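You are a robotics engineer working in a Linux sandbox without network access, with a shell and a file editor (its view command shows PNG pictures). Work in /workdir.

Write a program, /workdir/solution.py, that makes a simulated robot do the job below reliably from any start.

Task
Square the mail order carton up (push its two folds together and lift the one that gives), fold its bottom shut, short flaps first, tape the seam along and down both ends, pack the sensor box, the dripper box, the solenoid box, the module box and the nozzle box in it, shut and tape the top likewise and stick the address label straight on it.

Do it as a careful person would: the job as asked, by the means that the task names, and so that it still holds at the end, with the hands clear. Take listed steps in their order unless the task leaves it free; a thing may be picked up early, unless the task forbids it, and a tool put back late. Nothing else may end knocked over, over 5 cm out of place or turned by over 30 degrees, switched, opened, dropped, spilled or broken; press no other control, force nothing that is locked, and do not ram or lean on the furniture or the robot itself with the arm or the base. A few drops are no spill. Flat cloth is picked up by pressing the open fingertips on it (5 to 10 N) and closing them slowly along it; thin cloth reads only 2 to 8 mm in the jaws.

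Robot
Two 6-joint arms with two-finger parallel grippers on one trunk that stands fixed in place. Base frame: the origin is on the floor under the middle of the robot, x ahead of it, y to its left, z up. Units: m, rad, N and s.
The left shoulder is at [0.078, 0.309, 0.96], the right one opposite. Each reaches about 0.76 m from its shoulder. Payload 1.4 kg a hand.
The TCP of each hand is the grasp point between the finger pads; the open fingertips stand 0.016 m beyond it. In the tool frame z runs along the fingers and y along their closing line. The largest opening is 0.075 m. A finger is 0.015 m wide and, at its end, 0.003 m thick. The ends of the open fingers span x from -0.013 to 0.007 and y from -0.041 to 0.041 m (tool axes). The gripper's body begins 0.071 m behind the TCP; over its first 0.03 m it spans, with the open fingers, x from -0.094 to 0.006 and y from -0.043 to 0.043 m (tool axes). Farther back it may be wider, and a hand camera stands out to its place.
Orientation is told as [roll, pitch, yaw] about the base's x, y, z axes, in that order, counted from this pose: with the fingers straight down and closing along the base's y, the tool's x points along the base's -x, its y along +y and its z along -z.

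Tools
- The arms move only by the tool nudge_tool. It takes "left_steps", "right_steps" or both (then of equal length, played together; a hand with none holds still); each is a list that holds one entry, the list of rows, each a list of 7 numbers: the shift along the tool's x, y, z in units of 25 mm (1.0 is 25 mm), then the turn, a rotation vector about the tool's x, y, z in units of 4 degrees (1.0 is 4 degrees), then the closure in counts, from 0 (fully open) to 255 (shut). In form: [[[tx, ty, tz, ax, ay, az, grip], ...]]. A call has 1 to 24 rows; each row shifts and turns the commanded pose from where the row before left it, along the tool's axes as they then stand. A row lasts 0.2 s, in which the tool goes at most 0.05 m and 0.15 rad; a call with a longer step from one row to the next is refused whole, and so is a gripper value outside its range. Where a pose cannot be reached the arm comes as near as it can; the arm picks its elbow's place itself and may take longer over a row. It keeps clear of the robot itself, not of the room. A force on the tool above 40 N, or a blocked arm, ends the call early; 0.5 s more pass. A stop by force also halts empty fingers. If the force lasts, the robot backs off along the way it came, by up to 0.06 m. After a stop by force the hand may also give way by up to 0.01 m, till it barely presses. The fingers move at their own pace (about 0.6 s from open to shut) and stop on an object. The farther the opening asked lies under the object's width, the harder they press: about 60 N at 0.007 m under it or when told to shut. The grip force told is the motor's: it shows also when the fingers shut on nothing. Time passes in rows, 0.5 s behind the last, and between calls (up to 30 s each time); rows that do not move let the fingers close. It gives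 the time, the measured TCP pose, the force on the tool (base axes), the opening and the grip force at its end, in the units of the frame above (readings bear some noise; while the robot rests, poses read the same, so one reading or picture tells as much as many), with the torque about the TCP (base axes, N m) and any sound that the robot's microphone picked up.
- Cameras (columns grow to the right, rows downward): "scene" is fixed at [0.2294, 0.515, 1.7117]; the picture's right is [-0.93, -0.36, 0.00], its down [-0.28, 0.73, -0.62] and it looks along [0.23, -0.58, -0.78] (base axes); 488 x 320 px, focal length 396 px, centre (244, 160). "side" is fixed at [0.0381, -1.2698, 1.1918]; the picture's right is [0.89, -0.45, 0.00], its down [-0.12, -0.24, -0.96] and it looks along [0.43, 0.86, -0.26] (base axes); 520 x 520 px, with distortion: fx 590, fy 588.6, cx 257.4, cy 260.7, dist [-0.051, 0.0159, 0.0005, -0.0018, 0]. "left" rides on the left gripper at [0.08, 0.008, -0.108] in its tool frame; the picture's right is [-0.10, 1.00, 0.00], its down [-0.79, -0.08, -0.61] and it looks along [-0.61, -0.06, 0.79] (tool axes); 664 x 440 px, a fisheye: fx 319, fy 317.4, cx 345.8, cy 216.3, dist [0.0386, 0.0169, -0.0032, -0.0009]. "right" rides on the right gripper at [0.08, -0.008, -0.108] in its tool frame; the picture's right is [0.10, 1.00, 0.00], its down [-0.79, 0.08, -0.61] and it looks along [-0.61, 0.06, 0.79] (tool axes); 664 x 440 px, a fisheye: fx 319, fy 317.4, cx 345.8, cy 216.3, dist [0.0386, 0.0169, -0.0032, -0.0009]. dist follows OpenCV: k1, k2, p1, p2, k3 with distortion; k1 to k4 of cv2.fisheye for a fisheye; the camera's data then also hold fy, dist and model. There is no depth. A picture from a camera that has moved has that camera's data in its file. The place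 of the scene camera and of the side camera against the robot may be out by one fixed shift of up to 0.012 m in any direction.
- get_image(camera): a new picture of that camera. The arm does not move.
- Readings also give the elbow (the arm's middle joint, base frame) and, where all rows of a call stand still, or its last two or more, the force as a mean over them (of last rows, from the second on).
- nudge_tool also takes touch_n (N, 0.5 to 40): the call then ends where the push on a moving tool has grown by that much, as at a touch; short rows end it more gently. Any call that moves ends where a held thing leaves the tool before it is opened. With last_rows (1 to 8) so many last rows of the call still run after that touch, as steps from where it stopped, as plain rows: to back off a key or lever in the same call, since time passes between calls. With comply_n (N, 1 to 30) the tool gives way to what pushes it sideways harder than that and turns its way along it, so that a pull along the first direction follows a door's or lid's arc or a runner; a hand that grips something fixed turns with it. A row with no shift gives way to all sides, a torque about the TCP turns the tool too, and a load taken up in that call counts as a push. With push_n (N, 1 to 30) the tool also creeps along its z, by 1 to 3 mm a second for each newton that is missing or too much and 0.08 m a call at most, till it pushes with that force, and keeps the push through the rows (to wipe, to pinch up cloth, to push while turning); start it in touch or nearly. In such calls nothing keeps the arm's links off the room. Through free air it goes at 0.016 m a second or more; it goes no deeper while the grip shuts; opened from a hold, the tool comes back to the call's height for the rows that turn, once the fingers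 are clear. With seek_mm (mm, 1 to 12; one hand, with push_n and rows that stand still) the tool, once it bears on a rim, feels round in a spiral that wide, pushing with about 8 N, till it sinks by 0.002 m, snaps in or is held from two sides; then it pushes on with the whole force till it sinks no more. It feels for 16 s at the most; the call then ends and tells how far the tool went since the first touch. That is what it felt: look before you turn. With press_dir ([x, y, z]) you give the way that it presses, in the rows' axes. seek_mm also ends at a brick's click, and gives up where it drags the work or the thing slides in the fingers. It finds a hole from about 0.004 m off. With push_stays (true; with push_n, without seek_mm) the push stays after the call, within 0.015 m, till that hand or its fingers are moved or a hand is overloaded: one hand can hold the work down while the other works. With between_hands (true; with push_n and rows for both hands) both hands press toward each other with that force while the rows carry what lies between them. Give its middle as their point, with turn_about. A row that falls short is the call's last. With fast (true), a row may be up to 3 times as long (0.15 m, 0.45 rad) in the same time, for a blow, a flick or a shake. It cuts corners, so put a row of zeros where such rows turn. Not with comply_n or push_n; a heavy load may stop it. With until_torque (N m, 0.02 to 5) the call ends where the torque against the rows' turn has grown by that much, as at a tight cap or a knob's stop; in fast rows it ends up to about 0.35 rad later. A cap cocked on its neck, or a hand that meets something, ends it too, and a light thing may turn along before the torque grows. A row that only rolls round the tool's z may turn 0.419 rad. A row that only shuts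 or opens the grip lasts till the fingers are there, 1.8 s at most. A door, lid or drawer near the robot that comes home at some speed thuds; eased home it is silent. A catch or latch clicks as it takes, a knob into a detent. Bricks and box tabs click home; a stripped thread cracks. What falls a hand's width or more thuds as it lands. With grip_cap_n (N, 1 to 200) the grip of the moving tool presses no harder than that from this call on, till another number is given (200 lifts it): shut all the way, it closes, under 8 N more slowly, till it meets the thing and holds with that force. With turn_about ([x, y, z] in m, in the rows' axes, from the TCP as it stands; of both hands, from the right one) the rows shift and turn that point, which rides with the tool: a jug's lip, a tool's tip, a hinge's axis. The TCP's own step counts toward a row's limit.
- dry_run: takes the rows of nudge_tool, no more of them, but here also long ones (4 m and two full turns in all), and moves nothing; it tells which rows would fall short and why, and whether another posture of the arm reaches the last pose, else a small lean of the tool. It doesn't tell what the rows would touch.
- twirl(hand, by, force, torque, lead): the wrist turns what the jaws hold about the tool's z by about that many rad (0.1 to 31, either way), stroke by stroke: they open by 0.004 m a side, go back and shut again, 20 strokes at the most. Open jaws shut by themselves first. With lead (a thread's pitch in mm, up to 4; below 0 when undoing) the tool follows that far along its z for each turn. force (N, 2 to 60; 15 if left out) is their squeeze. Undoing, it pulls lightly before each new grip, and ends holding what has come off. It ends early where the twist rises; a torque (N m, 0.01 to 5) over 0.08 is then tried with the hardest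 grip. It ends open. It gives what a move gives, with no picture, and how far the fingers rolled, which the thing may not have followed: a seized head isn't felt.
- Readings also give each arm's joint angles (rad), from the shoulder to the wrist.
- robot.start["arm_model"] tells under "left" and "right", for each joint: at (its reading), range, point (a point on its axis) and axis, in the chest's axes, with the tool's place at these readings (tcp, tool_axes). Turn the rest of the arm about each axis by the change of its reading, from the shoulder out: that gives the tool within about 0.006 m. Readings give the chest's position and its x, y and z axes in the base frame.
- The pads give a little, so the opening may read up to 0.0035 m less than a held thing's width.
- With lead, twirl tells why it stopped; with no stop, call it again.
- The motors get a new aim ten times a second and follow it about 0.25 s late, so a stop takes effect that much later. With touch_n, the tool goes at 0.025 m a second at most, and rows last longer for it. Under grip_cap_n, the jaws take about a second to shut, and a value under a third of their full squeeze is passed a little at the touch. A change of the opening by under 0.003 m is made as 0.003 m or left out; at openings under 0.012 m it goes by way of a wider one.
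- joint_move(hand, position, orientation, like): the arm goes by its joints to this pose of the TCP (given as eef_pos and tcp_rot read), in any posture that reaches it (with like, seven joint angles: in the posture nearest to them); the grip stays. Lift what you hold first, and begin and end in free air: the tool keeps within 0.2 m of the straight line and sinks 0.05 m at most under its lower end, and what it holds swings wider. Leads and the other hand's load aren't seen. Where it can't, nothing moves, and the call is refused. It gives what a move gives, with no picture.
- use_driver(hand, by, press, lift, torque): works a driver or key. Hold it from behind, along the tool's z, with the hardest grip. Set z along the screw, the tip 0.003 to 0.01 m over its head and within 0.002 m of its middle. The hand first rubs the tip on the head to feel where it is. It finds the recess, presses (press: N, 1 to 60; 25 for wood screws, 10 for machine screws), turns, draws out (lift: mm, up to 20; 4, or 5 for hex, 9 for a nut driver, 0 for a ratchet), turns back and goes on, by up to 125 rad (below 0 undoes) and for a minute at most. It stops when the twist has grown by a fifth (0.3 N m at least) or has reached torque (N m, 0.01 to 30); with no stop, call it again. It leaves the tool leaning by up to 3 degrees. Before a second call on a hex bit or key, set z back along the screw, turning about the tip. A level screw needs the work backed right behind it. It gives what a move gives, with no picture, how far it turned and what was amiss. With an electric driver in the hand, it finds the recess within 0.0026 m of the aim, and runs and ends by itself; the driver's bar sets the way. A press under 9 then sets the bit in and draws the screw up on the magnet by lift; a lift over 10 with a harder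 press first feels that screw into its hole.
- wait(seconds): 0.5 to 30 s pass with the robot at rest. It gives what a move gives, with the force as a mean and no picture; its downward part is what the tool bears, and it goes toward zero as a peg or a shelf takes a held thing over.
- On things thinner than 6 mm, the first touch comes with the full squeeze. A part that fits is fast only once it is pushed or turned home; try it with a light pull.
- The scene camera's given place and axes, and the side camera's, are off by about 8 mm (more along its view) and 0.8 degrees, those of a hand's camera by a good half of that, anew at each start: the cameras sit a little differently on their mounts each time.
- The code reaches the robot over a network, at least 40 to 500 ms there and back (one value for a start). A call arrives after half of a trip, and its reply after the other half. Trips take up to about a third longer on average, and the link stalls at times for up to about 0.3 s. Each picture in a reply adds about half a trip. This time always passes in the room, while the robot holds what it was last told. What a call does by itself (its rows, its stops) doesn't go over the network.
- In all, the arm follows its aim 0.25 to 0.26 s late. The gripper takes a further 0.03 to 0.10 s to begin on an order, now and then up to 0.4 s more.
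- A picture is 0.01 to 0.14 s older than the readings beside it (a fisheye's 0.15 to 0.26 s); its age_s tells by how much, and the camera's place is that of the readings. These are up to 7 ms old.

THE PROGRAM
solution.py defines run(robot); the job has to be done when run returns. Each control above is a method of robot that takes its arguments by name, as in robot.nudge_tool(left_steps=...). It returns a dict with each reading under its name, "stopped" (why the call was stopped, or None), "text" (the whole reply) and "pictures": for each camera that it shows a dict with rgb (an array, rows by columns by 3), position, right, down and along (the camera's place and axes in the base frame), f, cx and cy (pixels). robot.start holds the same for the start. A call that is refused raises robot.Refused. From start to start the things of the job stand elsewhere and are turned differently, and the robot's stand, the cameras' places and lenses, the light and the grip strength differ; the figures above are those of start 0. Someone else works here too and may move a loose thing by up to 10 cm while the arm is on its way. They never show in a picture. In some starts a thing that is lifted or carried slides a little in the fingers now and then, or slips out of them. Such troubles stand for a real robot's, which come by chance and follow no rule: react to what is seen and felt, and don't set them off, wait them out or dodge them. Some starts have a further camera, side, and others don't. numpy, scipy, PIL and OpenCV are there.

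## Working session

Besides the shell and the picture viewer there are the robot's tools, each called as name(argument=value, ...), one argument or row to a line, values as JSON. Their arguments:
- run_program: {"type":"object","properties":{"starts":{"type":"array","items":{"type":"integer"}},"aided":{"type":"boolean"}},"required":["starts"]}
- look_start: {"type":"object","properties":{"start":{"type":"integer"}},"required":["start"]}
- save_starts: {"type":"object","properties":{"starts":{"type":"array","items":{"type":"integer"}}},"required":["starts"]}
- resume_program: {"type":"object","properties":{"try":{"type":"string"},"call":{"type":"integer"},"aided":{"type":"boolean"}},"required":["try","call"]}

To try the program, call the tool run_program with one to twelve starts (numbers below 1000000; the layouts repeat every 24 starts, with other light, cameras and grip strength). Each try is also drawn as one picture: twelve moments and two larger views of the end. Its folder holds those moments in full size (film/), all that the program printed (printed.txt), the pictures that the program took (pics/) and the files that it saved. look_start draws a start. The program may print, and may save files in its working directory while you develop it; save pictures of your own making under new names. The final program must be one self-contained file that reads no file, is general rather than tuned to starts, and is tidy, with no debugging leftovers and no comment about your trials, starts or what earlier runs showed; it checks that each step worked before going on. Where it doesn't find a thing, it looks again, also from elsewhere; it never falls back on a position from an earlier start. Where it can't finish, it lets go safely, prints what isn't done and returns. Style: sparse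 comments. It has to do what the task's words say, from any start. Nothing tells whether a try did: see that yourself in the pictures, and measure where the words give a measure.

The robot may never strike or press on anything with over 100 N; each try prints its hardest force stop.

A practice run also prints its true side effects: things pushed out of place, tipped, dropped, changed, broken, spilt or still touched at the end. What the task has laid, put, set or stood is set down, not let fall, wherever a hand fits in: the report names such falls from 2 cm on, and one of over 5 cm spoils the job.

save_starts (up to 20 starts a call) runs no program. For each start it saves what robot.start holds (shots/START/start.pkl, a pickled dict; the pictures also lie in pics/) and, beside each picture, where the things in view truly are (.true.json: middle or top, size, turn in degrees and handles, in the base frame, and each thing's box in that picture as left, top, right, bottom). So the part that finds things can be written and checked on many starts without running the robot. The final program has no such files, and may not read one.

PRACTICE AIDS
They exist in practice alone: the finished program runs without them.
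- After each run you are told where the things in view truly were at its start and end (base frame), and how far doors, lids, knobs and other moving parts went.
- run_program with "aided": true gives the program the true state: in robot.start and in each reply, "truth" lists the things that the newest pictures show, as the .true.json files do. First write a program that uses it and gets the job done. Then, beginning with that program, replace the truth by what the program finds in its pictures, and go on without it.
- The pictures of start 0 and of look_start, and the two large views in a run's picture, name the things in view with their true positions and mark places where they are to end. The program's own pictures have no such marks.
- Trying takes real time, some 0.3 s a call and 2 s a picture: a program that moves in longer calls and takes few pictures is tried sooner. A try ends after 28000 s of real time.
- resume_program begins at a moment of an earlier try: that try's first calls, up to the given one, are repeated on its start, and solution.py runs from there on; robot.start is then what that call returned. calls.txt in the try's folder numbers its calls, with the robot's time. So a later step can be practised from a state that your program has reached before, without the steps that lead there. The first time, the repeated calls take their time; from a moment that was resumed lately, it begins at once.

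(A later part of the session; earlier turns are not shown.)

```bash
cd /workdir && cat src/eyes.py
```

```text
# ---------------------------------------------------------------- looking
FINGERTIPS = np.array([[0.0055, -0.0398, TIP], [0.0055, 0.0398, TIP]])
ABOVE_FINGERS = rx(-0.27)
CALIBRATION_VIEWS = 13
# the parts of the table that are searched first, as middle and reach
AREAS = {"board": ((0.85, -0.2), (0.2, 0.3)), "feeder": ((0.66, 0.08), (0.2, 0.3)), "gun": ((0.52, -0.6), (0.22, 0.25)),
         **dict.fromkeys(BOXES, ((0.56, 0.05), (0.3, 0.45)))}
# the room that things take up which aren't plain boxes
BULK = {"gun": [(pose([0.04, 0.007, 0]), np.array([0.052, 0.052, 0.029])), (pose([-0.09, -0.017, 0]), np.array([0.064, 0.012, 0.017])),
                (pose([0.125, -0.038, 0]), np.array([0.03, 0.025, 0.027]))],
        "feeder": [(pose([0.015, 0, -0.0375]), np.array([0.072, 0.06, 0.0375]))],
        "board": [(BOARD[0] @ pose([0, 0, -0.025]), BOARD[1] + [0.005, 0.005, 0.028]), (pose([0.17, -0.5, 0]), np.array([0.15, 0.3, 0.11]))]}


def unsmall(T):
    return np.concatenate([T[..., :3, 3], logr(T[..., :3, :3])], -1)


def find_flat(shots):
    """The flat carton, as cameras show it that may be off by centimetres, and the share of its outline found."""
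    carton = Carton(pose((TABLE + CARD / 2) * EZ))
    poses, halves = carton.plates()
    axes = [*area((0.47, -0.15), (0.21, 0.3), 0.03), around(0, 0.8, 0.13)]
    T = planar(scan(shots, face_points(poses, halves, 200), ON_CARD, planar, axes)[0][0])
    x, _, share = fit(shots, lambda x: T @ planar(x) @ pose(x[3] * EZ) @ poses, halves, (0.03, 0.03, 0.1, 0.02), CARD_COLOURS, (0.03, 0.015, 0.008))
    return carton.but(T=T @ planar(x) @ carton.T), share


def camera_error(shot, carton, sigma, search=0.0):
    """The shift and turn of a camera with which it sees the carton as given, their information, and the share of the outline found."""
    poses, halves = carton.plates()
    x, T = np.zeros(6), shot.T
    if search:
        points = face_points(poses, halves, 200)
        x[3:] = scan([shot], points, ON_CARD, lambda X: T @ pose(np.zeros(3), Rot.from_rotvec(-X).as_matrix()) @ inv(T),
                     [around(0, search, 0.05)] * 3)[0][0]
    return fit([shot], lambda x: T @ inv(T @ small(x)) @ poses, halves, sigma, CARD_COLOURS, (0.025, 0.012, 0.006, 0.003), x)


def find_fingertips(shots, view):
    """The pixels of the open fingertips, which stay dark in all of a hand's pictures."""
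    light = np.percentile([shot.tone[..., 2] for shot in shots], 75, axis=0)

    def tip_near(pixel, side, up, down):
        column, row = pixel.astype(int)
        window = light[row - up:row + down, column - side:column + side]
        dark = window < (np.percentile(window, 5) + np.median(window[:10])) / 2
        parts = cv2.connectedComponents(dark.astype(np.uint8))[1]
        rows, columns = np.nonzero(parts == 1 + np.argmax(np.bincount(parts.ravel(), minlength=2)[1:]))
        if not len(rows) or rows.min() == 0:
            raise Failed("a hand's camera doesn't show its fingers")
        return np.array([column - side + columns[rows <= rows.min() + 2].mean(), row - up + rows.min()])

    return np.array([tip_near(tip_near(pixel, 55, 55, 85), 30, 35, 35) for pixel in view])


class Eyes(Robot):
    """Keeps track of what is where on the table."""

    def __init__(self, link):
        super().__init__(link)
        self.tints, self.scene_error = {}, np.eye(4)
        self.scene = View(link.start["pictures"]["scene"]).T[:3, 3]
        self.carton, self.calibrated, self.things, self.packed, self.doubtful = None, False, {}, set(), set()
        self.last_seen, self.unsure, self.edge, self.rims = None, False, 0.25, (-1.0, 0.6)
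        self.unknown = [(pose([0.7, -0.1, TABLE]), np.array([0.45, 0.9, 0.11])), (pose([0.9, -0.1, TABLE]), np.array([0.21, 0.9, 0.36]))]

    def fixed(self, without=()):
        """Boxes that stand for all on the table but the carton."""
        boxes = [(pose([self.edge + 0.5, -0.1, TABLE - 0.03]), np.array([0.5, 1.0, 0.03]))] * ("table" not in without)
        for name, (T, half) in self.things.items():
            if name not in (*without, *self.packed, self.left.holds, self.right.holds):
                boxes += [(T @ P, size) for P, size in BULK.get(name, [(np.eye(4), half)])]
        return boxes + self.unknown

    def everything(self, without=()):
        return self.fixed(without) + (self.carton.boxes() if self.carton else [])

    def reach(self, arm, T, gap=None, hold=1):
        self.go(arm, T, self.everything(), gap, hold)

    def hides(self, arm, q, target, size):
        """How far the arm reaches into the scene camera's view of a thing of this size."""
        centres, radii = arm.body(q)
        far = norm(target - self.scene)
        beside = (norm(np.cross(centres - target, (self.scene - target) / far)) - radii) * far / norm(centres - self.scene)
        return np.maximum(size - beside.min(-1), 0)

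    def park(self, arm):
        headings = arm.side * np.arange(35, 96, 10) * D2R
        options = tip_pose(arm.base + 0.27 * rz(headings)[..., 0], aimed(headings, 0.15))
        hidden = self.hides(arm, arm.solve(options)[0], np.array([0.46, -0.14, TABLE]), 0.28)
        T = options[np.argmin(hidden + 0.03 * np.abs(headings))]
        if apart(T, arm.goal)[0] > 0.01:
            self.reach(arm, T)

    def shoot(self, *cameras):
        spheres = [np.concatenate(column) for column in zip(*(arm.body(arm.q) for arm in self.arms))]
        shots = []
        for camera in cameras:
            reply = self.link.get_image(camera=getattr(camera, "hand", camera))
            (name, pic), = reply["pictures"].items()
            T = camera.T @ camera.mount if name in SIDE else View(pic).T @ self.scene_error
            shots.append(Shot(pic, T, spheres, self.tints.get(name)))
            self.tints.setdefault(name, shots[-1].tint)
            shots[-1].name = name; record(self, shots[-1], pic, spheres, reply)  #dev
        return shots

    def viewpoints(self, arm, target, distances, heights, rolls):
        """Tool poses at which the hand's camera has the target in the clear part of its picture."""
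        heading, height, far, roll = grid(np.arange(-120, 121, 15) * D2R, np.array(heights) * D2R, distances, np.array(rolls) * D2R)
        A = aimed(arm.heading(target) + heading, math.pi / 2 - height, roll) @ rz(math.pi / 2)
        return pose(target - far[:, None] * A[..., 2], A @ ABOVE_FINGERS) @ inv(arm.mount), np.abs(roll)

    def view_from(self, arm, target, distance, other_view=False, steep=False):
        """Takes a hand to where its camera sees the target well and the arm doesn't hide it from the scene camera."""
        options, rolled = self.viewpoints(arm, target, distance * np.array([0.85, 1, 1.2, 1.45]), (35, 45, 55, 65, 75), (-40, -20, 0, 20, 40))
        q, margin = arm.solve(options)
        options, q, rolled = (part[margin > 0.08] for part in (options, q, rolled))
        if not len(options):
            return False
        eye = (options @ arm.mount)[:, :3, 3] - target
        cost = (0.25 * np.abs(q - arm.q).max(-1) + 0.4 * rolled + 2 * np.abs(np.log(norm(eye) / distance)) + (2 + 18 * steep) * np.abs(unit(eye)[:, 2] - 0.8 - 0.2 * steep)
                + 6 * self.hides(arm, q, target, 0.45 * distance) - 0.8 * arm.side * unit(eye)[:, 1])
        if other_view:
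            cost += 1.2 * unit(eye) @ self.rng.normal(size=3)
        some = np.argsort(cost)[:250]
        room = self.clearance(arm, q[some], self.everything())
        if room.max() < 0.02:
            return False
        self.reach(arm, options[some[np.argmin(cost[some] + 100 * np.maximum(0.04 - room, 0))]], hold=2)
        return True

    def view_along(self, arm, target, direction, distances, heights, what):
        """Takes a hand to where its camera looks at the target as nearly in this direction as it can."""
        options = self.viewpoints(arm, target, distances, heights, range(-90, 91, 30))[0]
        cost = 2 * unit((options @ arm.mount)[:, :3, 3] - target) @ direction
        self.reach(arm, options[self.choose(arm, options[:, None], self.everything(), cost=cost, what=what)], hold=2)

    def look(self, target, distance, arms=None, other_view=False, steep=False):
        """Pictures of a place from the free hands and from the scene camera."""
        target = np.array(target, float)
        arms = sorted((arm for arm in arms or self.arms if not arm.holds), key=lambda arm: norm(arm.tip - target))
        return self.shoot(*[arm for arm in arms if self.view_from(arm, target, distance, other_view, steep)], "scene")

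    def calibration_poses(self, arm):
        """Postures, as unlike as can be, from which a hand sees the flat carton."""
        options = self.viewpoints(arm, self.carton.middle[:3, 3], (0.3, 0.36, 0.43, 0.52), (40, 50, 60, 70, 82), range(-120, 121, 30))[0]
        q, margin = arm.solve(options)
        options, q = options[margin > 0.12], q[margin > 0.12]
        free = self.clearance(arm, q, self.everything()) > 0.035
        options, q = options[free], q[free]
        chosen = [norm(q - arm.q).argmin()]
        while len(chosen) < CALIBRATION_VIEWS:
            chosen.append(norm((q[:, None] - q[chosen]) * [2, 1, 1, 1, 1, 0.7]).min(1).argmax())
        for k in range(1, len(chosen)):
            chosen[k:] = sorted(chosen[k:], key=lambda i: np.abs(q[i] - q[chosen[k - 1]]).max())
        return options[chosen]

    def watch_flat(self, arm):
        """What a hand's camera sees of the flat carton and of its own fingers, from many postures."""
        self.park(self.other(arm))
        shots, views = [], []
        for T in self.calibration_poses(arm):
            self.reach(arm, T, 0.075, hold=2)
            shots += self.shoot(arm)
            x, info, share = camera_error(shots[-1], self.carton, [0.03] * 3 + [0.08] * 3, 0.15)
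            if share > 0.5:
                noise = np.linalg.inv(info) + np.diag([0.0004] * 3 + [0.0015] * 3) ** 2
                views.append((*arm.state(), shots[-1].T, x, np.linalg.cholesky(np.linalg.inv(noise)).T))
        if len(views) < 8:
            raise Failed("the %s hand's camera doesn't see the flat carton" % arm.hand)
        tips = find_fingertips(shots, shots[0].project(FINGERTIPS, arm.mount))
        return [np.array(column) for column in zip(*views)], shots[0], tips

    def adjust(self, watched):
        """Fits both arms' errors and the carton's place to what the hands saw."""
        M = self.carton.middle

        def misfits(x):
            back = M @ inv(planar(x[60:])) @ inv(M)
            parts = [x[60:] / [0.03, 0.03, 0.05]]
            for arm, z, ((q, tau, play, T, error, root), shot, tips) in zip(self.arms, x[:60].reshape(2, 30), watched):
                cal = CAL_MEAN + z * CAL_SIGMA
                mount = camera_mount(arm.hand) @ small(cal[6:12])
                off = (root @ (unsmall(inv(T) @ back @ true_pose(arm.hand, cal, q, tau, play) @ mount) - error)[..., None])[..., 0]
                parts += [z, (off / (1 + (off ** 2).mean(1, keepdims=True) / 4) ** 0.25).ravel(), (shot.project(FINGERTIPS, mount) - tips).ravel()]
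            return np.concatenate(parts)

        result = least_squares(misfits, np.zeros(63), max_nfev=25)
        self.last_fit = result  #dev
        for arm, z in zip(self.arms, result.x[:60].reshape(2, 30)):
            arm.cal = CAL_MEAN + z * CAL_SIGMA
            arm.goal = arm.T
        self.carton.moved(M @ planar(result.x[60:]) @ inv(M))
        return np.sqrt(np.mean(result.fun ** 2))

    def calibrate(self):
        """Learns how the arms and the cameras truly stand, with the flat carton as the mark."""
        self.carton, self.tints = None, {}
        for arm in self.arms:
            arm.cal = CAL_MEAN.copy()
            self.sync(arm)
            self.park(arm)
        first, share = find_flat(self.shoot("scene"))
        if share < 0.7:
            first, share = surest([find_flat(self.look((0.48, -0.25, TABLE), 0.45, other_view=True)), (first, share)])
        if share < 0.3:
            raise Failed("the flat carton isn't found")
        self.carton = first.but()
        watched = [self.watch_flat(arm) for arm in self.arms]
        self.park(self.right)
        shot, = self.shoot("scene")
        if apart(find_flat([shot])[0].middle, first.middle)[0] > 0.02 or self.adjust(watched) > 1.6:
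            raise Failed("the pictures of the flat carton don't agree")
        self.scene_error = small(camera_error(shot, self.carton, [0.012] * 6, 0.04)[0])
        self.calibrated = True
        self.aid_frame()  #dev

    def survey(self):
        """Finds the table's edges and all that is on it."""
        shots = []
        for spots in (((0.55, 0.1), (0.5, -0.62)), ((0.45, 0.3), (0.68, -0.22))):
            arms = [arm for arm, spot in zip(self.arms, spots) if self.view_from(arm, np.r_[spot, TABLE], 0.4)]
            shots += self.shoot(*arms, "scene")
        self.edge = find_edge(shots, grid((0,), np.linspace(-0.75, 0.3, 40), (TABLE,)).T, EX, np.arange(0.15, 0.5, 0.01))
        line = grid(np.linspace(0.4, 0.75, 20), (0,), (TABLE,)).T
        self.rims = find_edge(shots, line, EY, np.arange(-1.3, -0.8, 0.01)), -find_edge(shots, line, -EY, np.arange(-0.8, -0.25, 0.01))
        for name in AREAS:
            self.seek(name, shots)
        self.unknown = []

    def make_out(self, shots, name, centre, reach, guess):
        T, half, share = find_thing([shot.hide(self.carton) if self.carton.shear > 0.5 else shot for shot in shots], name, centre, reach, guess)
        if name in BOXES and guess is not None and T[:3, 0] @ guess[:3, 0] < 0:
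            T = T @ pose(np.zeros(3), rz(math.pi))
        return T, half, share

    def seek(self, name, shots=()):
        """Finds a thing; while the find is doubtful, looks again from elsewhere and farther afield."""
        guess = self.things[name][0] if name in self.things else None
        centre, reach = AREAS[name] if guess is None else (guess[:2, 3], 0.13)
        spot = centre
        self.doubtful.add(name)
        for attempt in range(7):
            if attempt or not shots:
                near = [arm for arm in self.arms if norm(arm.base[:2] - spot) < 0.72]
                shots = self.look([*spot, TABLE + 0.03], 0.3, near, attempt > 1)
            T, half, share = self.make_out(shots, name, centre, reach, guess)
            self.aid_thing(name, T, half, share)  #dev
            if share > 0.58 - 0.025 * attempt:
                self.things[name] = T, half
                return self.doubtful.remove(name)
            if attempt:
                centre, reach = AREAS[name]
            spot = T[:2, 3] if share > 0.25 and attempt % 3 < 2 else centre + self.rng.uniform(-0.7, 0.7, 2) * reach
        raise Failed("the %s isn't found" % name)

    def is_gone(self, shots, name):
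        """Whether bare table shows where a thing should be."""
        T, half = self.things[name]
        points = np.vstack([apply(T @ P, 0.55 * size * grid(*[(-1, 0, 1)] * 3).T) for P, size in BULK.get(name, [(np.eye(4), half)])[:2]])
        return any(np.mean(shot.kinds(shot.project(points)) == KINDS.index("table")) > 0.2 for shot in shots)

    def glance(self, arm, name):
        """Checks from close by that a thing is still where it was; gives the small move that it is off by."""
        (old, size), shots = self.things[name], self.shoot(arm, "scene")
        T, half, share = self.make_out(shots, name, old[:2, 3], 0.12, old)
        T, half, share = self.aid_thing(name, T, half, share, old)  #dev
        moved = np.any(np.array(apart(T, old)) > [0.014, 0.2]) or np.any(half != size)
        if share > 0.4 and not moved:
            self.things[name] = T, half
            return T @ inv(old)
        if share > 0.55 or self.is_gone(shots, name):
            self.doubtful.add(name)
            raise Failed("the %s isn't where it was" % name)
        return np.eye(4)

    def shows_inside(self, name):
        """Whether a box's colour shows through the mouth of the open carton."""
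        M = self.carton.middle
        mouth = apply(M, grid((HIGH_LONG,), np.linspace(-0.46, 0.46, 40) * LONG, np.linspace(-0.44, 0.44, 30) * WIDE).T)
        shots = self.look(M[:3, 3], 0.36, [self.left], steep=True)
        share = max(np.mean(shot.kinds(shot.project(mouth)) == KINDS.index(BOXES[name][0])) for shot in shots)
        print('   inside', name, share)  #dev
        return share > 0.008

    def see_carton(self, *arms):
        """Finds the carton where it is expected; failing that, looks from elsewhere and for it in other states."""
        guess, spot = self.carton, self.carton.middle[:3, 3]
        for attempt in range(4):
            shots = self.look(spot + 0.04 * EZ * guess.stands, 0.38 + 0.07 * (self.unsure or attempt > 0), arms, attempt > 0)
            carton, share = find_carton(shots, guess, 0.05, 0.28)
            if share < 0.65:
                states = [guess, self.last_seen or guess, *guess.toppled()] if (attempt or share < 0.4) and guess.shear > FLAT else [guess]
                finds = [(carton, share), *(find_carton(shots, state, 0.17, 1.2 + 0.4 * (guess.shear > FLAT)) for state in states)]
                doubts = [0, *(0.05 * (state is not guess) + np.dot(apart(found.middle, state.middle), [0.3, 0.05]) for state, (found, _) in zip(states, finds[1:]))]
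                carton, share = finds[np.argmax([find[1] - doubt for find, doubt in zip(finds, doubts)])]
            carton, share = self.aid_carton(carton, share, 'see')  #dev
            if share > 0.65 - 0.05 * attempt:
                self.carton, self.last_seen = carton, carton.but()
                return
            spot = (spot + carton.middle[:3, 3]) / 2
        raise Failed("the carton isn't found")

    def confirm(self, *arms):
        """Makes sure that the carton hasn't been moved while the hands were on their way."""
        seen, share = find_carton(self.shoot(*arms, "scene"), self.carton, 0.12, 0.42, bent=False)
        seen, share = self.aid_carton(seen, share, 'confirm')  #dev
        if share > 0.5 and np.any(np.array(apart(seen.middle, self.carton.middle)) > [0.012, 0.08]):
            self.carton = seen
            raise Failed("the carton isn't where it was")
```

```bash
cd /workdir && cat tmp/h4.py; sed -n 1,62p src/job.py
```

```text
import sys,time; sys.path.insert(0,'/workdir/tmp')
from vis import *
from builtins import print
H=pickle.load(open('/workdir/tmp/held.pkl','rb')); R=[]; ims=[]
def overhang(shot,name,P,half):
    corners=shot.project(apply(P,grid(*[(-1,1)]*3).T*half)); (left,top),(right,_)=corners.min(0),corners.max(0)
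    uv=grid(left+(right-left)*np.linspace(0.1,0.9,20),top-np.arange(25,50,3)).T
    return np.mean(shot.kinds(uv)==KINDS.index(BOXES[name][0]))
last=None
for r,s,d,_ in H:
    if last and last[:2]==(r,s) and d['n']-last[2]<9: continue
    last=r,s,d['n']
    A=shot_of(d); name=d['holds'][0]; half=d['things'][name][1]; P=d['tools']['left']@inv(d['grasp'])
    R.append([overhang(A,name,P,half),r,s,d['n']]); ims.append(draw(A,[(P,half)])[0:280,200:480] if R[-1][0]>0 else None)
R=np.array(R); print(len(R),(R[:,0]>0).sum()); k=np.argsort(-R[:,0])[:min(16,(R[:,0]>0).sum())]; print(*['%.2f %d/%d:%d;'%tuple(x) for x in R[k]])
sheet([ims[i] for i in k],8,'tmp/o.png',150)


# ---------------------------------------------------------------- the job
GUN_BALLS = np.array([[0.04 + 0.03 * math.cos(a), 0.007 + 0.03 * math.sin(a), 0, 0.03] for a in np.arange(6) * math.pi / 3]
                     + [[0.138, -0.044, z, 0.018] for z in (-0.012, 0.012)] + [[0.105, -0.03, 0, 0.026]]
                     + [[x, -0.017, 0, 0.017] for x in (-0.14, -0.11, -0.08, -0.05, -0.02)])
ROLLER, ROLLER_R = np.array([0.143, -0.051, 0]), 0.011
FLOOR = TABLE + 2 * CARD
CORNER = np.array([0.007, 0.003, TIP])
# where the boxes go: from the carton's middle away from the left arm and to the left, and on which other box
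SLOTS = {"module": (0.088, 0.033, None), "nozzle": (0.003, 0.033, None), "sensor": (0.071, -0.033, None),
         "dripper": (0.073, -0.033, "sensor"), "solenoid": (0.081, 0.033, "module")}
SPARE_SLOT = (-0.008, -0.033, None)
# where the carton stands for each part of the job: x, y and the heading of its seam
SHORT_FLAPS, TAPING, TIPPING, PACKING = (0.46, -0.14, -60 * D2R), (0.46, -0.14, -35 * D2R), (0.48, -0.1, 0), (0.425, -0.03, -42 * D2R)
LYING = (0.56, -0.205, -12 * D2R)


def on_table(place):
    return pose([*place[:2], TABLE], rz(place[2]))


def standing(place):
    """An open carton that stands upright at a place."""
    M = pose([*place[:2], TABLE + CARD / 2 + HIGH_LONG], rz(place[2] - math.pi / 2) @ ry(-math.pi / 2))
    return Carton(M @ pose([0, 0, -WIDE / 2 - CARD / 2]), math.pi / 2, [[math.pi / 2] * 4, [0] * 4])


def floor_frame(carton):
    """Frame on the floor of the open carton, x along it and away from the left arm."""
    M = carton.middle
    return pose([*M[:2, 3], FLOOR], rz(wrap(math.atan2(M[1, 1], M[0, 1]) + 0.7, math.pi) - 0.7))


def end_walls(F):
    return [(F @ pose([end * (LONG / 2 + 0.1), 0, 0]), np.array([0.1, 0.1, up])) for end, up in ((-1, 0.215), (1, 0.183))]


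def over_slot(F, T):
    """Where the tool last stops on its way down to these poses in the carton."""
    along, _, high = np.moveaxis((inv(F) @ T)[..., :3, 3], -1, 0)
    return pose(np.multiply.outer(0.25 * np.minimum(0.055 - along, 0), F[:3, 0]) + np.multiply.outer(np.maximum(0.025, 0.063 - high), EZ)) @ T


def gun_grasp(tilt, flip):
    return pose(GUN_GRIP, frame(ry(-np.asarray(tilt, float)) @ -EZ, y=flip * EY))


GUN_GRIP, GUN_TILTS = np.array([-0.07, -0.017, 0]), np.arange(0, 61, 10) * D2R
GUN_GRASPS, TAPING_GRASP = gun_grasp(GUN_TILTS, 1), gun_grasp(0.1, -1)


class Job(Eyes, Aided):
    def __init__(self, link):
        super().__init__(link)
        self.home = self.gun_spot = self.grasp = self.in_spare_slot = None
        self.cleared = self.gun_home = self.label_laid = self.labelled = False
        self.long_flaps_shut = self.given_up = False
        self.flat_tries, self.strips, self.drift = 0, 0, 0.0

    @property
    def taped(self):
```

```bash
cd /workdir && sed -n 395,478p src/job.py; grep -n "def find_carton" -A42 src/see.py
```

```text
    def reach_both(self, goals, gap=None):
        """Brings both hands to their poses, first the one whose place isn't taken by the other."""
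        order = sorted(goals, key=lambda arm: -self.clearance(arm, arm.solve(goals[arm])[0], ()))
        self.clear_of(order[0], goals[order[0]][None])
        for arm in order:
            self.reach(arm, goals[arm], gap[arm] if isinstance(gap, dict) else gap)

    def foot_frame(self):
        """Frame on the table under the standing carton's middle, x along the seam and away from the robot."""
        S = self.seam_frame()
        return pose([*S[:2, 3], TABLE], S[:3, :3] @ rz(math.pi))

    def carton_place(self):
        F = self.foot_frame()
        return np.r_[F[:2, 3], math.atan2(F[1, 0], F[0, 0])]

    def wall_way(self, arm, frames, high, offs, what):
        """Tool poses that keep both open fingertips on the wall at the arm's side, as the carton goes through frames."""
        inward, about, lean = grid((1, -1), np.arange(-40, 41, 10) * D2R, np.arange(15, 76, 5) * D2R)
        normal = -arm.side * EY
        A = frame(normal * np.cos(lean)[:, None] - ry(about)[..., 2] * np.sin(lean)[:, None], x=inward[:, None] * normal)
        shape = self.carton.but(T=inv(frames[0]) @ self.carton.T)
        walls = shape.plates()[0][:4]
        wall = walls[np.argmin(walls[:, :3, 3] @ normal)]
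        far = (high * EZ - wall[:3, 3]) @ wall[:3, 2] / (normal @ wall[:3, 2]) + CARD / 2
        local = tip_pose(high * EZ - np.outer(far + np.array(offs), normal), A[:, None])
        hull = np.vstack([PALM, FINGER[2:]])
        room = (box_distance(hull[:, :3] @ np.swapaxes(A, 1, 2) + local[:, np.argmin(offs), None, :3, 3], shape.boxes()) - hull[:, 3]).min(-1)
        cost = 20.0 * (room < 0.003) + 1.0 * (inward > 0) + 0.5 * np.abs(about) + 0.3 * lean
        options = frames @ local
        k = self.choose(arm, options, self.fixed(), (), 0.075, False, cost, what)
        print('wall', arm.hand, inward[k], about[k] / D2R, lean[k] / D2R, room[k])  #dev
        return options[k]

    def herd(self, start, target):
        """Slides the carton between the fingertips of both hands, so that a frame under its middle comes to a place (x, y, yaw)."""
        goal = on_table(target)
        frames = np.array([between(start, goal, t) for t in (0, 0, 0, 0.33, 0.67, 1, 1)])
        high = 0.11 if self.carton.stands and not self.carton.upper else 0.065
        ways = {arm: self.wall_way(arm, frames, high, (0.04, 0.01, 0, 0, 0, 0, 0.03), "sliding the carton") for arm in self.arms}
        self.reach_both({arm: way[0] for arm, way in ways.items()}, 0.075)
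        self.confirm(*self.arms)
        self.follow({arm: way[1] for arm, way in ways.items()}, 0.08)
        self.refine(*self.arms, within=0.003)
        for k in range(2, 6):
            for arm in self.arms:
                arm.push = -min(2.5 * k - 2.5, 5) * arm.side * frames[k, :3, 1]
            self.follow({arm: way[k] for arm, way in ways.items()}, 0.05, hold=0)
        for arm in self.arms:
            arm.push = None
        self.follow({arm: way[6] for arm, way in ways.items()}, 0.06)
        self.carton.moved(goal @ inv(start))
        self.see_carton()

    def lay_down(self):
        """Tips the standing carton over onto the right hand, which stops its foot and then lets it down."""
        L, R, c, F = self.left, self.right, self.carton, self.foot_frame()
        foot = F @ pose([0, -WIDE / 2 - CARD, 0])
        tilts = foot @ pose(np.zeros(3), rx(np.array([0, 0, 0, 11, 24, 36, 48]) * D2R))
        tips = [apply(T, [0, WIDE + 2 * CARD + off, high]) for T, off, high in
                zip(tilts, (0.04, 0.01, 0, 0, 0, 0, 0), (0.14, 0.14, 0.14, 0.145, 0.15, 0.152, 0.154))]
        states = [c.but(T=T @ inv(foot) @ c.T) for T in tilts]
        push = self.tip_way(L, tips, -tilts[:, :3, 1], states, range(12), None, "tipping the carton")
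        tips = apply(foot, [[0, -y, z] for y, z in ((0.04, 0.04), (0.005, 0.016), (0.05, 0.016), (0.12, 0.014), (0.2, 0.01), (0.23, 0.02))])
        heading, lean, roll = grid(np.arange(-50, 11, 5), np.arange(40, 71, 5), np.arange(-120, 121, 15)) * D2R
        A = aimed(heading + math.pi / 2, lean, roll)
        hull = A @ FINGER_HULL.T
        ramp = np.arctan2(hull[:, 2], -hull[:, 1]).max(-1)
        table, *rest = self.fixed()
        stop = self.thread(R, tip_pose(tips[:, None], F[:3, :3] @ A), [rest] * 6, [[table]] * 6, 0, None, 3 * ramp, "letting the carton down")
        hull = F[:3, :3].T @ stop[:, :3, :3] @ FINGER_HULL.T; print('ramp', np.arctan2(hull[:, 2], -hull[:, 1]).max(-1) / D2R)  #dev
        self.reach_both({L: push[0], R: stop[0]}, 0)
        self.confirm(L, R)
        self.follow({L: push[1], R: stop[1]}, 0.06)
        self.refine(L, R, within=0.003)
        self.follow({L: push[2:5]}, 0.05)
        self.follow({R: stop[2]}, 0.06)
        self.follow({L: push[5:]}, 0.04)
        self.follow({R: stop[3]}, 0.06)
        self.follow({R: stop[4:]}, 0.05)
        c.moved(foot @ pose(np.zeros(3), rx(math.pi / 2)) @ inv(foot))
        self.see_carton()

    def gun_ways(self, gun, grasp):
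349:def find_carton(shots, guess, reach, turn, bent=True):
350-    """The carton near where and how it is expected, and the share of its outline found."""
351-    halves = guess.plates()[1]
352-    springy = bent and not guess.stands and not guess.taped and guess.shear > FLAT
353-    open_top = guess.stands and guess.taped <= guess.upper
354-    sigma = [0.015, 0.015, 0.1, 0.2 if springy else 1e-4 if guess.shear == FLAT else 0.04]
355-
356-    def scanned(carton):
357-        M = pose(carton.middle[:3, 3])
358-        points = face_points(inv(M) @ carton.plates()[0], halves, 240)
359-        x, score = scan(shots, points, ON_CARD, lambda X: M @ planar(X), [*area((0, 0), reach, 0.024), around(0, turn, 0.14)])[0]
360-        return altered(carton, np.r_[x, 0]), score
361-
362-    def fitted(carton, sigma, spans, inner=False):
363-        x, _, share = fit(shots, lambda x: altered(carton, x).plates()[0], halves, sigma, CARD_COLOURS, spans, inner=inner)
364-        return altered(carton, x), share
365-
366-    shears = np.unique(np.maximum(guess.shear + np.array([0, -0.3, 0.3, -0.6, -0.9, -1.2, -3] if springy else [0]), FLAT))
367-    starts = guess, surest(scanned(guess.but(shear=shear)) for shear in shears)[0]
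368-    carton = surest(fitted(start, sigma, (0.016, 0.008, 0.005)) for start in starts)[0]
369-    if open_top and bent:
370-        angles = np.arange(-21, 142, 3) * D2R
371-        for wall in (0, 2, 1, 3) * 2:
372-            doubt = np.minimum(((angles - guess.flaps[guess.upper, wall]) / 0.6) ** 2, 1)
373-            carton = carton.folded(carton.upper, (wall,), angles[np.argmax(flap_evidence(shots, carton, wall, angles) - 0.15 * doubt)])
374-    carton, share = fitted(carton, sigma + [0.05] * 4 * open_top, (0.008, 0.004, 0.003), carton.stands)
375-    return carton.but(shear=FLAT) if carton.shear < 0.12 else carton, share
376-
377-
378-def tape_contrast(shot, S, along, up, normal):
379-    """How much the seam's band differs from the card beside it on a patch of the shut carton; 0 where that isn't in view."""
380-    x, z, y = grid(along, up, (-0.042, -0.035, -0.01, 0, 0.01, 0.035, 0.042))
381-    points, band = apply(S, np.c_[x, y, z]), np.abs(y) < 0.02
382-    uv = shot.project(points)
383-    seen = ~among("dark", "hidden")[shot.kinds(uv)] & (unit(shot.T[:3, 3] - points) @ S[:3, :3] @ normal > 0.15)
384-    if min((seen & band).sum(), (seen & ~band).sum()) < 6:
385-        return 0.0
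386-    tone = shot.sample(shot.tone, uv)[0]
387-    return norm(np.median(tone[seen & band], 0) - np.median(tone[seen & ~band], 0))
```

```bash
cd /workdir && grep -n "def route" -B2 -A95 src/arm.py; cat tmp/fake.py | head -90; cat exp37.py
```

```text
350-        return np.array(way[::-1])
351-
352:    def route(self, arm, end, avoid, gap):
353-        """Joint waypoints to the end that keep clear of things, from two trees grown toward each other."""
354-        ends = np.array([arm.q, end])
355-        own = self.rooms(arm, ends, avoid, gap=gap)
356-        if own[1].min() < -0.008:
357-            raise Failed("the %s arm's place is taken" % arm.hand)
358-
359-        def advance(a, b):
360-            qs = a + (b - a) * np.linspace(0, 1, 3 + int(np.abs(b - a).max() / 0.05))[:, None]
361-            near = np.abs(qs[:, None] - ends).max(-1)[..., None]
362-            need = np.minimum(room, (np.minimum(own, room) - 0.003 + 0.05 * near).min(1))
363-            blocked = np.flatnonzero(np.any(self.rooms(arm, qs, avoid, gap=gap) < need, 1))
364-            return (b, True) if not len(blocked) else (qs[max(0, blocked[0] - 2)], False)
365-
366-        def extend(tree, q):
367-            parent = min(tree, key=lambda node: norm(node[-1] - q))
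368-            q, arrived = advance(parent[-1], q)
369-            if arrived or norm(q - parent[-1]) > 0.05:
370-                tree.append(parent + [q])
371-                return tree[-1], arrived
372-            return parent, False
373-
374-        for room in (0.025, 0.016, 0.009, 0.003):
375-            if advance(*ends)[1]:
376-                return [end]
377-            trees = [[[q]] for q in ends]
378-            for i in range(300):
379-                side = i % 2
380-                q = between_joints(ends[side], ends[1 - side], self.rng.random() ** 2)
381-                q = q + self.rng.normal(size=6) * [0.3, 0.4, 0.4, 0.4, 0.3, 0.3] + [0, -0.3, 0, 0, 0, 0]
382-                first = extend(trees[side], np.clip(q, Q_LO + 0.1, Q_HI - 0.1))[0]
383-                second, met = extend(trees[1 - side], first[-1])
384-                if met:
385-                    path = (first + second[-2::-1])[::1 - 2 * side]
386-                    for _ in range(40):
387-                        (j, s), (k, t) = (divmod(x, 1) for x in np.sort(self.rng.random(2)) * (len(path) - 1))
388-                        j, k = int(j), int(k)
389-                        a, b = between_joints(*path[j:j + 2], s), between_joints(*path[k:k + 2], t)
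390-                        if k > j and advance(a, b)[1]:
391-                            path = path[:j + 1] + [a, b] + path[k + 1:]
392-                    return path[1:]
393-        raise Failed("the %s arm finds no free way" % arm.hand)
394-
395-    def go(self, arm, T, avoid, gap=None, hold=1):
396-        """Moves to a tool pose by the joints, round whatever is in the way, the slower the nearer."""
397-        if arm.astray:
398-            self.realign(arm)
399-        end = np.clip(arm.solve(T)[0], Q_LO + 0.02, Q_HI - 0.02)
400-        early = gap is not None and self.clearance(arm, arm.q, avoid, gap=gap) > 0.008
401-        corners = np.array([arm.q] + self.route(arm, end, avoid, gap if early else arm.gap))
402-        if early:
403-            arm.grip = closure(gap)
404-        path = np.vstack([*(np.linspace(a, b, 1 + int(norm(b - a) / 0.04), endpoint=False) for a, b in zip(corners, corners[1:])), end])
405-        pace = np.clip(0.04 + 2.2 * self.clearance(arm, path[1:], avoid), 0.06, 0.14)
406-        rows = np.r_[0, np.cumsum(np.abs(np.diff(path, axis=0)).max(-1) / pace + 1e-6)]
407-        at = np.linspace(0, rows[-1], math.ceil(rows[-1]) + 1)[1:]
408-        arm.goal = T
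409-        self.play({arm: np.array([np.interp(at, rows, joint) for joint in path.T]).T}, hold, None if gap is None else {arm: gap})
410-        if arm.astray:
411-            self.realign(arm)
412-            self.settle(arm)
# offline stand-in: ideal arms, things are where the program believes
import sys,json,glob,os; sys.path.insert(0,'/workdir/tmp')
from vis import *
import solution
class Fake:
    class Refused(Exception): pass
    def __init__(self,s=0):
        self.start=pickle.load(open(f'/workdir/shots/{s}/start.pkl','rb')); self.start.pop('truth',None)
        self.q={h:joints_of(h,self.start[h+'_joint angles']) for h in SIDE}; self.gap={h:0.075 for h in SIDE}; self.t=0; self.stop=0
    def reply(self):
        r={'stopped':None,'text':'','time_s':self.t}
        for h,q in self.q.items():
            s=-SIDE[h]; r[h+'_joint angles']=[s*q[0],q[1],0,q[2]+math.pi/2,q[3]+math.pi/2,s*q[4]+math.pi/2,s*q[5]]
            r[h+'_finger_gap']=self.gap[h]; r[h+'_contact_force']=[0,0,0]
        return r
    def joint_move(self,**k): return self.reply()
    def wait(self,**k): return self.reply()
    def nudge_tool(self,**k):
        for h in SIDE:
            if h+'_steps' in k:
                T=fk(h,self.q[h])
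                for r in k[h+'_steps'][0]: T=T@pose(np.array(r[:3])*0.025,rotv(np.array(r[3:6])*4*D2R)); self.gap[h]=max(0.075*(1-r[6]/255),self.stop if r[6]==255 and (k.get('grip_cap_n') or self.gap[h]==self.stop) else 0)
                self.q[h]=ik(h,T)[0]; n=len(k[h+'_steps'][0])
        self.t+=0.2*n+0.9
        return self.reply()
class Ideal(Job):
    def setup(b,s):
        os.chdir('/workdir'); T=truth(s); sh=list(start_shots(s).values()); os.makedirs(f'/workdir/tmp/fk{s}',exist_ok=True); os.chdir(f'/workdir/tmp/fk{s}'); open('log.txt','w')
        b.carton=Carton(true_carton(T)); b.calibrated=True; b.unknown=[]
        for a in b.arms: a.leads=0*a.leads; b.sync(a)
        for n,v in BOXES.items():
            t=T.get(n+' box'); b.things[n]=(pose(t['centre'],rz(t['yaw']*D2R)),np.array(v[1])/2) if t else find_box(sh,n,*AREAS[n])[:2]
        t=T['address label']; b.things['feeder']=pose(t['centre'],rz((t['yaw']+90)*D2R)),np.zeros(3)
        b.things['gun']=find_gun(sh,*(AREAS['gun'] if s!=13 else ((0.58,-0.53),0.08)))[:2]; P,h,share=find_board(sh,*AREAS['board'])
        b.things['board']=(P if share>0.4 else pose([0.8,-0.3,TABLE])),h
        b.edge=find_edge(sh,grid((0,),np.linspace(-0.75,0.3,40),(TABLE,)).T,EX,np.arange(0.15,0.5,0.01)); r=-find_edge(sh,grid(np.linspace(0.4,0.75,20),(0,),(TABLE,)).T,-EY,np.arange(-0.8,-0.25,0.01)); b.rims=r-1.4,r
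        solution.print('edge',b.edge,r,'gun',b.things['gun'][0][:2,3],'board',P[:2,3],share)
    def shoot(b,*c): return [None]
    def seek(b,name,shots=()): pass
    def glance(b,arm,name): b.link.robot.stop=0.02 if name=='gun' else 2*b.things[name][1][1]; return np.eye(4)
    def pinch(b,arm,f): b.link.robot.stop=0; super().pinch(arm,f)
    def take_label(b): b.link.robot.stop=0; super().take_label()
    def confirm(b,*a): pass
    def see_carton(b,*arms): b.look(b.carton.middle[:3,3]+0.04*EZ*b.carton.stands,0.38,arms)
    def aid_step(b,words): solution.print('[%d %.0fs] == %s'%(b.link.n,b.link.t,words))
    def roll(b,S,along,up,tilt,push=(0,0),speed=0.04):
        b.follow({b.right:b.rolling(S,along,up,tilt)},speed); end=LONG/2+CARD; b.heard|={'rip'}
        return along+0.02*(0.003<up<0.01 and along<-end),up-0.02*(along>end+0.005)
    def check_gun(b):
        gun=b.right.T@inv(b.grasp); b.view_along(b.left, apply(gun, HANDLE[0][:3, 3]), gun[:3, :3] @ [0, 0.92, 0.4], (0.2, 0.25, 0.3), (0, 15, 30), 'looking at the tape gun')
    def tape_shows(b): return True
    def is_gone(b,*a): return False
    def aid_note(b,*a): pass
solution.label_share=lambda s,P: np.float64(P[2,3]>0.83); solution.fit_label=lambda s,P: P
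solution.LEADS[:]=0; solution.STIFF[:]=1e9
if __name__=='__main__':
    for s in map(int,sys.argv[1:]):
        b=Ideal(Link(Fake(s))); b.setup(s); guarded(b); L=open('log.txt').read().split('\n')
        builtins.print(s,L[-2],*[l for l in L if l.startswith(("Couldn","Gave",'  File')) or 'Error' in l][:6],sep='\n   ',flush=True)

def run(robot):
    guarded(resume(robot, [(89, 4, '580'), (88, 7, '228')]))
```

```bash
cd /workdir && cat src/dev.py | sed -n 1,96p; cat tmp/vis.py | head -50; ls runs/107_start140/ck_* | tr '\n' ' '; ls runs/107_start141/ck_* | tr '\n' ' '
```

```text
import pickle, os, time
np.set_printoptions(precision=3, suppress=True, linewidth=200)
import builtins
def print(*a):
    with open('log.txt', 'a') as f: builtins.print(*a, file=f)
class Link:
    def __init__(self, robot, n=0):
        self.robot, self.n, self.start, self.Refused = robot, n, robot.start, robot.Refused
        self.truth, self.fresh, self.t, self.known = {}, {}, 0, set(); self.aided = 'truth' in robot.start
        self.note(robot.start)
    def note(self, r):
        for t in r.get('truth', []) or []:
            self.truth[t['name'].replace('mail order ', '')] = self.fresh[t['name'].replace('mail order ', '')] = t
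    def __getattr__(self, name):
        def call(**kw):
            r = getattr(self.robot, name)(**kw)
            self.n += 1; self.last = r; self.t = r.get('time_s', self.t)
            if name == 'get_image': self.note(r)
            else: self.fresh = {}
            for line in r['text'].split('\n'):
                key = ''.join(ch for ch in line if ch.isalpha())[:40]
                if 'heard' in line: print('      [%d] %s' % (self.n, line))
                elif key not in self.known and not line.startswith(('left_', 'right_', 'chest', 'time_s')) and name != 'get_image': self.known.add(key); print('      [%d] TEXT %s' % (self.n, line[:250]))
            return r
        return call

def save(b, name):
    d = {k: v for k, v in b.__dict__.items() if k not in ('link', 'last_fit')}
    pickle.dump((b.link.n, pack(d), b.link.truth), open('ck_%s.pkl' % name, 'wb'))
def pack(d):
    import io
    class P(pickle.Pickler):
        def reducer_override(self, o):
            if type(o).__name__ in ('Arm', 'Carton', 'View'): return (dict, ([('_cls', type(o).__name__)] + list(o.__dict__.items()),))
            return NotImplemented
    f = io.BytesIO(); P(f).dump(d); return f.getvalue()
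def unpack(o, memo):
    if isinstance(o, dict) and '_cls' in o:
        if id(o) not in memo:
            x = memo[id(o)] = object.__new__(globals()[o['_cls']]); x.__dict__.update({k: unpack(v, memo) for k, v in o.items() if k != '_cls'})
        return memo[id(o)]
    if isinstance(o, dict): return {k: unpack(v, memo) for k, v in o.items()}
    if isinstance(o, (list, tuple)): return type(o)(unpack(v, memo) for v in o)
    return o
def upgrade(b):
    taped = b.__dict__.pop('taped', None); fresh = Job(type('L', (), {'start': pickle.load(open('/workdir/shots/0/start.pkl', 'rb'))}))
    if taped is not None and b.carton: b.carton = Carton(b.carton.T, b.carton.shear, b.carton.flaps, taped)
    for k, v in vars(fresh).items(): b.__dict__.setdefault(k, v)
    for a, f in zip(b.arms, fresh.arms):
        for k, v in vars(f).items(): a.__dict__.setdefault(k, v)
def load(robot, run, start, name):
    n, d, truth = pickle.load(open('/workdir/runs/%03d_start%d/ck_%s.pkl' % (run, start, name), 'rb'))
    b = Job.__new__(Job); b.__dict__.update(unpack(pickle.loads(d), {}))
    upgrade(b); b.link = Link(robot, n); b.link.truth = {**truth, **b.link.truth}
    return b
def guarded(b):
    import traceback
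    try: b.work()
    except Exception: print(traceback.format_exc())
    print('END t %.0f cpu %.0f taped %d packed %d gun %d label %d' % (b.link.t, time.process_time(), b.taped, len(b.packed), b.gun_home, b.labelled))
def pics(b,tag,cams=('side',)):
    for c in cams:
        r=b.link.get_image(camera=c); cv2.imwrite('%s_%s.png'%(tag,c),r['pictures'][c]['rgb'][...,::-1])
def errs(b):
    for a in b.arms:
        if a.hand[0] in getattr(b, 'shown', 'lr'): print('     ', a.hand[0], 'err mm', ((a.T - a.goal)[:3, 3] * 1e3).round(0), 'deg', (logr(a.T[:3, :3] @ a.goal[:3, :3].T) / D2R).round(0), 'F', a.force, 'gap', a.gap)
def felt(a):
    pts, axes, T = chain(a.hand, a.q)
    J = np.cross(axes, apply(T, a.point) - pts)
    tau = STIFF * (a.q_cmd - a.leads[a.way, np.arange(6)] - a.q) - (weight_torques(a.hand, a.q, a.load) - weight_torques(a.hand, a.q)) * -1
    w = np.array([1, .5, .6, 3, 4, 4.])
    return np.linalg.lstsq(J * w[:, None], tau * w, rcond=None)[0]
def peek(b,arm,target,eye_dir,dist,tag):
    """points the hand's camera at a target from a direction"""
    d=unit(eye_dir); roll,j1,j2=grid(np.arange(-180,180,15)*D2R,(-0.3,0,0.3),(-0.5,-0.25,0))
    up=np.array([-d[1],d[0],0.]); C=pose(np.array(target)+d*dist,frame(-d,x=up)@rz(roll)@ry(j1)@rx(j2))
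    T=C@inv(arm.mount); k=b.choose(arm,T[:,None],b.everything(),cost=abs(j1)+abs(j2))
    b.reach(arm,T[k]); r=b.link.get_image(camera=arm.hand); cv2.imwrite(tag+'.png',r['pictures'][arm.hand]['rgb'][...,::-1])

def record(b,shot,pic,spheres,reply):
    p={k:v for k,v in pic.items() if k!='rgb'}; c=b.carton
    d=dict(n=b.link.n,t=b.link.t,name=shot.name,pic=p,png=cv2.imencode('.png',pic['rgb'])[1],T=shot.T,spheres=spheres,tint=shot.tint,truth=reply.get('truth'),
           tag=getattr(b,'tag',''),carton=c and (c.T,c.shear,c.flaps.copy()),states={a.hand:a.state() for a in b.arms},goals={a.hand:a.goal for a in b.arms},tools={a.hand:a.T for a in b.arms},things=dict(b.things),holds=[a.holds for a in b.arms],grasp=getattr(b,'grasp',None),gaps=[a.gap for a in b.arms])
    with open('shots.pkl','ab') as f: pickle.dump(d,f)

def aim_of(arm, reply):
    pts, axes, T = chain(arm.hand, arm.q)
    tau = (np.cross(axes, T[:3, 3] - pts) * reply[arm.hand + '_contact_force']).sum(-1) + axes @ reply[arm.hand + '_moment']
    return arm.q - tau / STIFF
def resume(robot, options):
    """loads the checkpoint whose joint readings fit"""
    def off(o):
        b = load(robot, *o); return sum(norm(a.q - joints_of(a.hand, robot.start[a.hand + '_joint angles'])) for a in b.arms)
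    return load(robot, *min(options, key=off))
import sys; sys.path.insert(0,'/workdir/tmp')
from col import *
PAL=np.array([(90,130,190),(128,128,128),(190,140,80),(255,120,0),(255,0,0),(0,0,255),(0,160,0),(0,220,220),(255,255,0),(160,0,200),(255,255,255),(30,30,30),(255,0,255)],np.uint8)
def start_shots(s,cams=('scene','side','left','right')):
    st=pickle.load(open(f'shots/{s}/start.pkl','rb')); arms=[Arm(h) for h in SIDE]
    for a in arms: a.read(st)
    B=[a.body(a.q) for a in arms]; sph=(np.vstack([b[0] for b in B]),np.concatenate([b[1] for b in B]))
    return {c:Shot(st['pictures'][c],View(st['pictures'][c]).T,sph) for c in cams}
def draw(shot,boxes,z=1,im=None,col=(0,255,0)):
    im=cv2.resize(shot.rgb,None,fx=z,fy=z,interpolation=cv2.INTER_CUBIC) if im is None else im
    poses=np.array([b[0] for b in boxes]); halves=np.array([b[1] for b in boxes]); idx,pts,dirs=edge_samples(halves,0.008)
    uv,n,far,seen=in_view(shot,place(poses,idx,pts),place(poses,idx,pts+0.002*dirs),poses,halves)
    for u in uv[seen]: im[int((u[1]+.5)*z),int((u[0]+.5)*z)]=col; im[int((u[1]+.5)*z)-1:int((u[1]+.5)*z)+1,int((u[0]+.5)*z)]=col
    return im
def sheet(ims,cols,name,h=None):
    h=h or ims[0].shape[0]; ims=[cv2.resize(i,(int(i.shape[1]*h/i.shape[0]),h),interpolation=cv2.INTER_AREA) if i.shape[0]!=h else i for i in ims]
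    rows=[np.hstack(ims[i:i+cols]) for i in range(0,len(ims),cols)]; W=max(r.shape[1] for r in rows)
    cv2.imwrite(name,np.vstack([np.pad(r,((0,0),(0,W-r.shape[1]),(0,0))) for r in rows])[...,::-1])
def logged(run,s):
    out=[]
    with open(f'/workdir/runs/{run:03d}_start{s}/shots.pkl','rb') as f:
        while True:
            try: out.append(pickle.load(f))
            except EOFError: return out
def shot_of(d):
    s=Shot({**d['pic'],'rgb':cv2.imdecode(d['png'],1)},d['T'],d['spheres'],d['tint']); s.name=d['name']; return s
def ck(run,s,name):
    n,d,truth=pickle.load(open(f'/workdir/runs/{run:03d}_start{s}/ck_{name}.pkl','rb')); b=Job.__new__(Job); b.__dict__.update(unpack(pickle.loads(d),{})); upgrade(b); return b
def yaw_of(T): return math.atan2(T[1,0],T[0,0])/D2R
runs/107_start140/ck_0.pkl runs/107_start140/ck_165.pkl runs/107_start140/ck_185.pkl runs/107_start140/ck_216.pkl runs/107_start140/ck_248.pkl runs/107_start140/ck_266.pkl runs/107_start140/ck_282.pkl runs/107_start140/ck_298.pkl runs/107_start140/ck_315.pkl runs/107_start140/ck_335.pkl runs/107_start140/ck_350.pkl runs/107_start140/ck_366.pkl runs/107_start140/ck_384.pkl runs/107_start140/ck_400.pkl runs/107_start140/ck_420.pkl runs/107_start140/ck_507.pkl runs/107_start140/ck_527.pkl runs/107_start140/ck_544.pkl runs/107_start140/ck_560.pkl runs/107_start140/ck_577.pkl runs/107_start140/ck_596.pkl runs/107_start140/ck_612.pkl runs/107_start140/ck_628.pkl runs/107_start140/ck_645.pkl runs/107_start140/ck_65.pkl runs/107_start140/ck_662.pkl runs/107_start140/ck_679.pkl runs/107_start140/ck_698.pkl runs/107_start140/ck_699.pkl runs/107_start140/ck_78.pkl runs/107_start140/ck_97.pkl runs/107_start141/ck_0.pkl runs/107_start141/ck_167.pkl runs/107_start141/ck_189.pkl runs/107_start141/ck_221.pkl runs/107_start141/ck_254.pkl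 runs/107_start141/ck_274.pkl runs/107_start141/ck_294.pkl runs/107_start141/ck_311.pkl runs/107_start141/ck_327.pkl runs/107_start141/ck_348.pkl runs/107_start141/ck_368.pkl runs/107_start141/ck_390.pkl runs/107_start141/ck_408.pkl runs/107_start141/ck_427.pkl runs/107_start141/ck_440.pkl runs/107_start141/ck_451.pkl runs/107_start141/ck_538.pkl runs/107_start141/ck_556.pkl runs/107_start141/ck_573.pkl runs/107_start141/ck_593.pkl runs/107_start141/ck_611.pkl runs/107_start141/ck_626.pkl runs/107_start141/ck_63.pkl runs/107_start141/ck_645.pkl runs/107_start141/ck_663.pkl runs/107_start141/ck_674.pkl runs/107_start141/ck_688.pkl runs/107_start141/ck_702.pkl runs/107_start141/ck_715.pkl runs/107_start141/ck_728.pkl runs/107_start141/ck_731.pkl runs/107_start141/ck_745.pkl runs/107_start141/ck_758.pkl runs/107_start141/ck_76.pkl runs/107_start141/ck_771.pkl runs/107_start141/ck_784.pkl runs/107_start141/ck_785.pkl runs/107_start141/ck_97.pkl 
```

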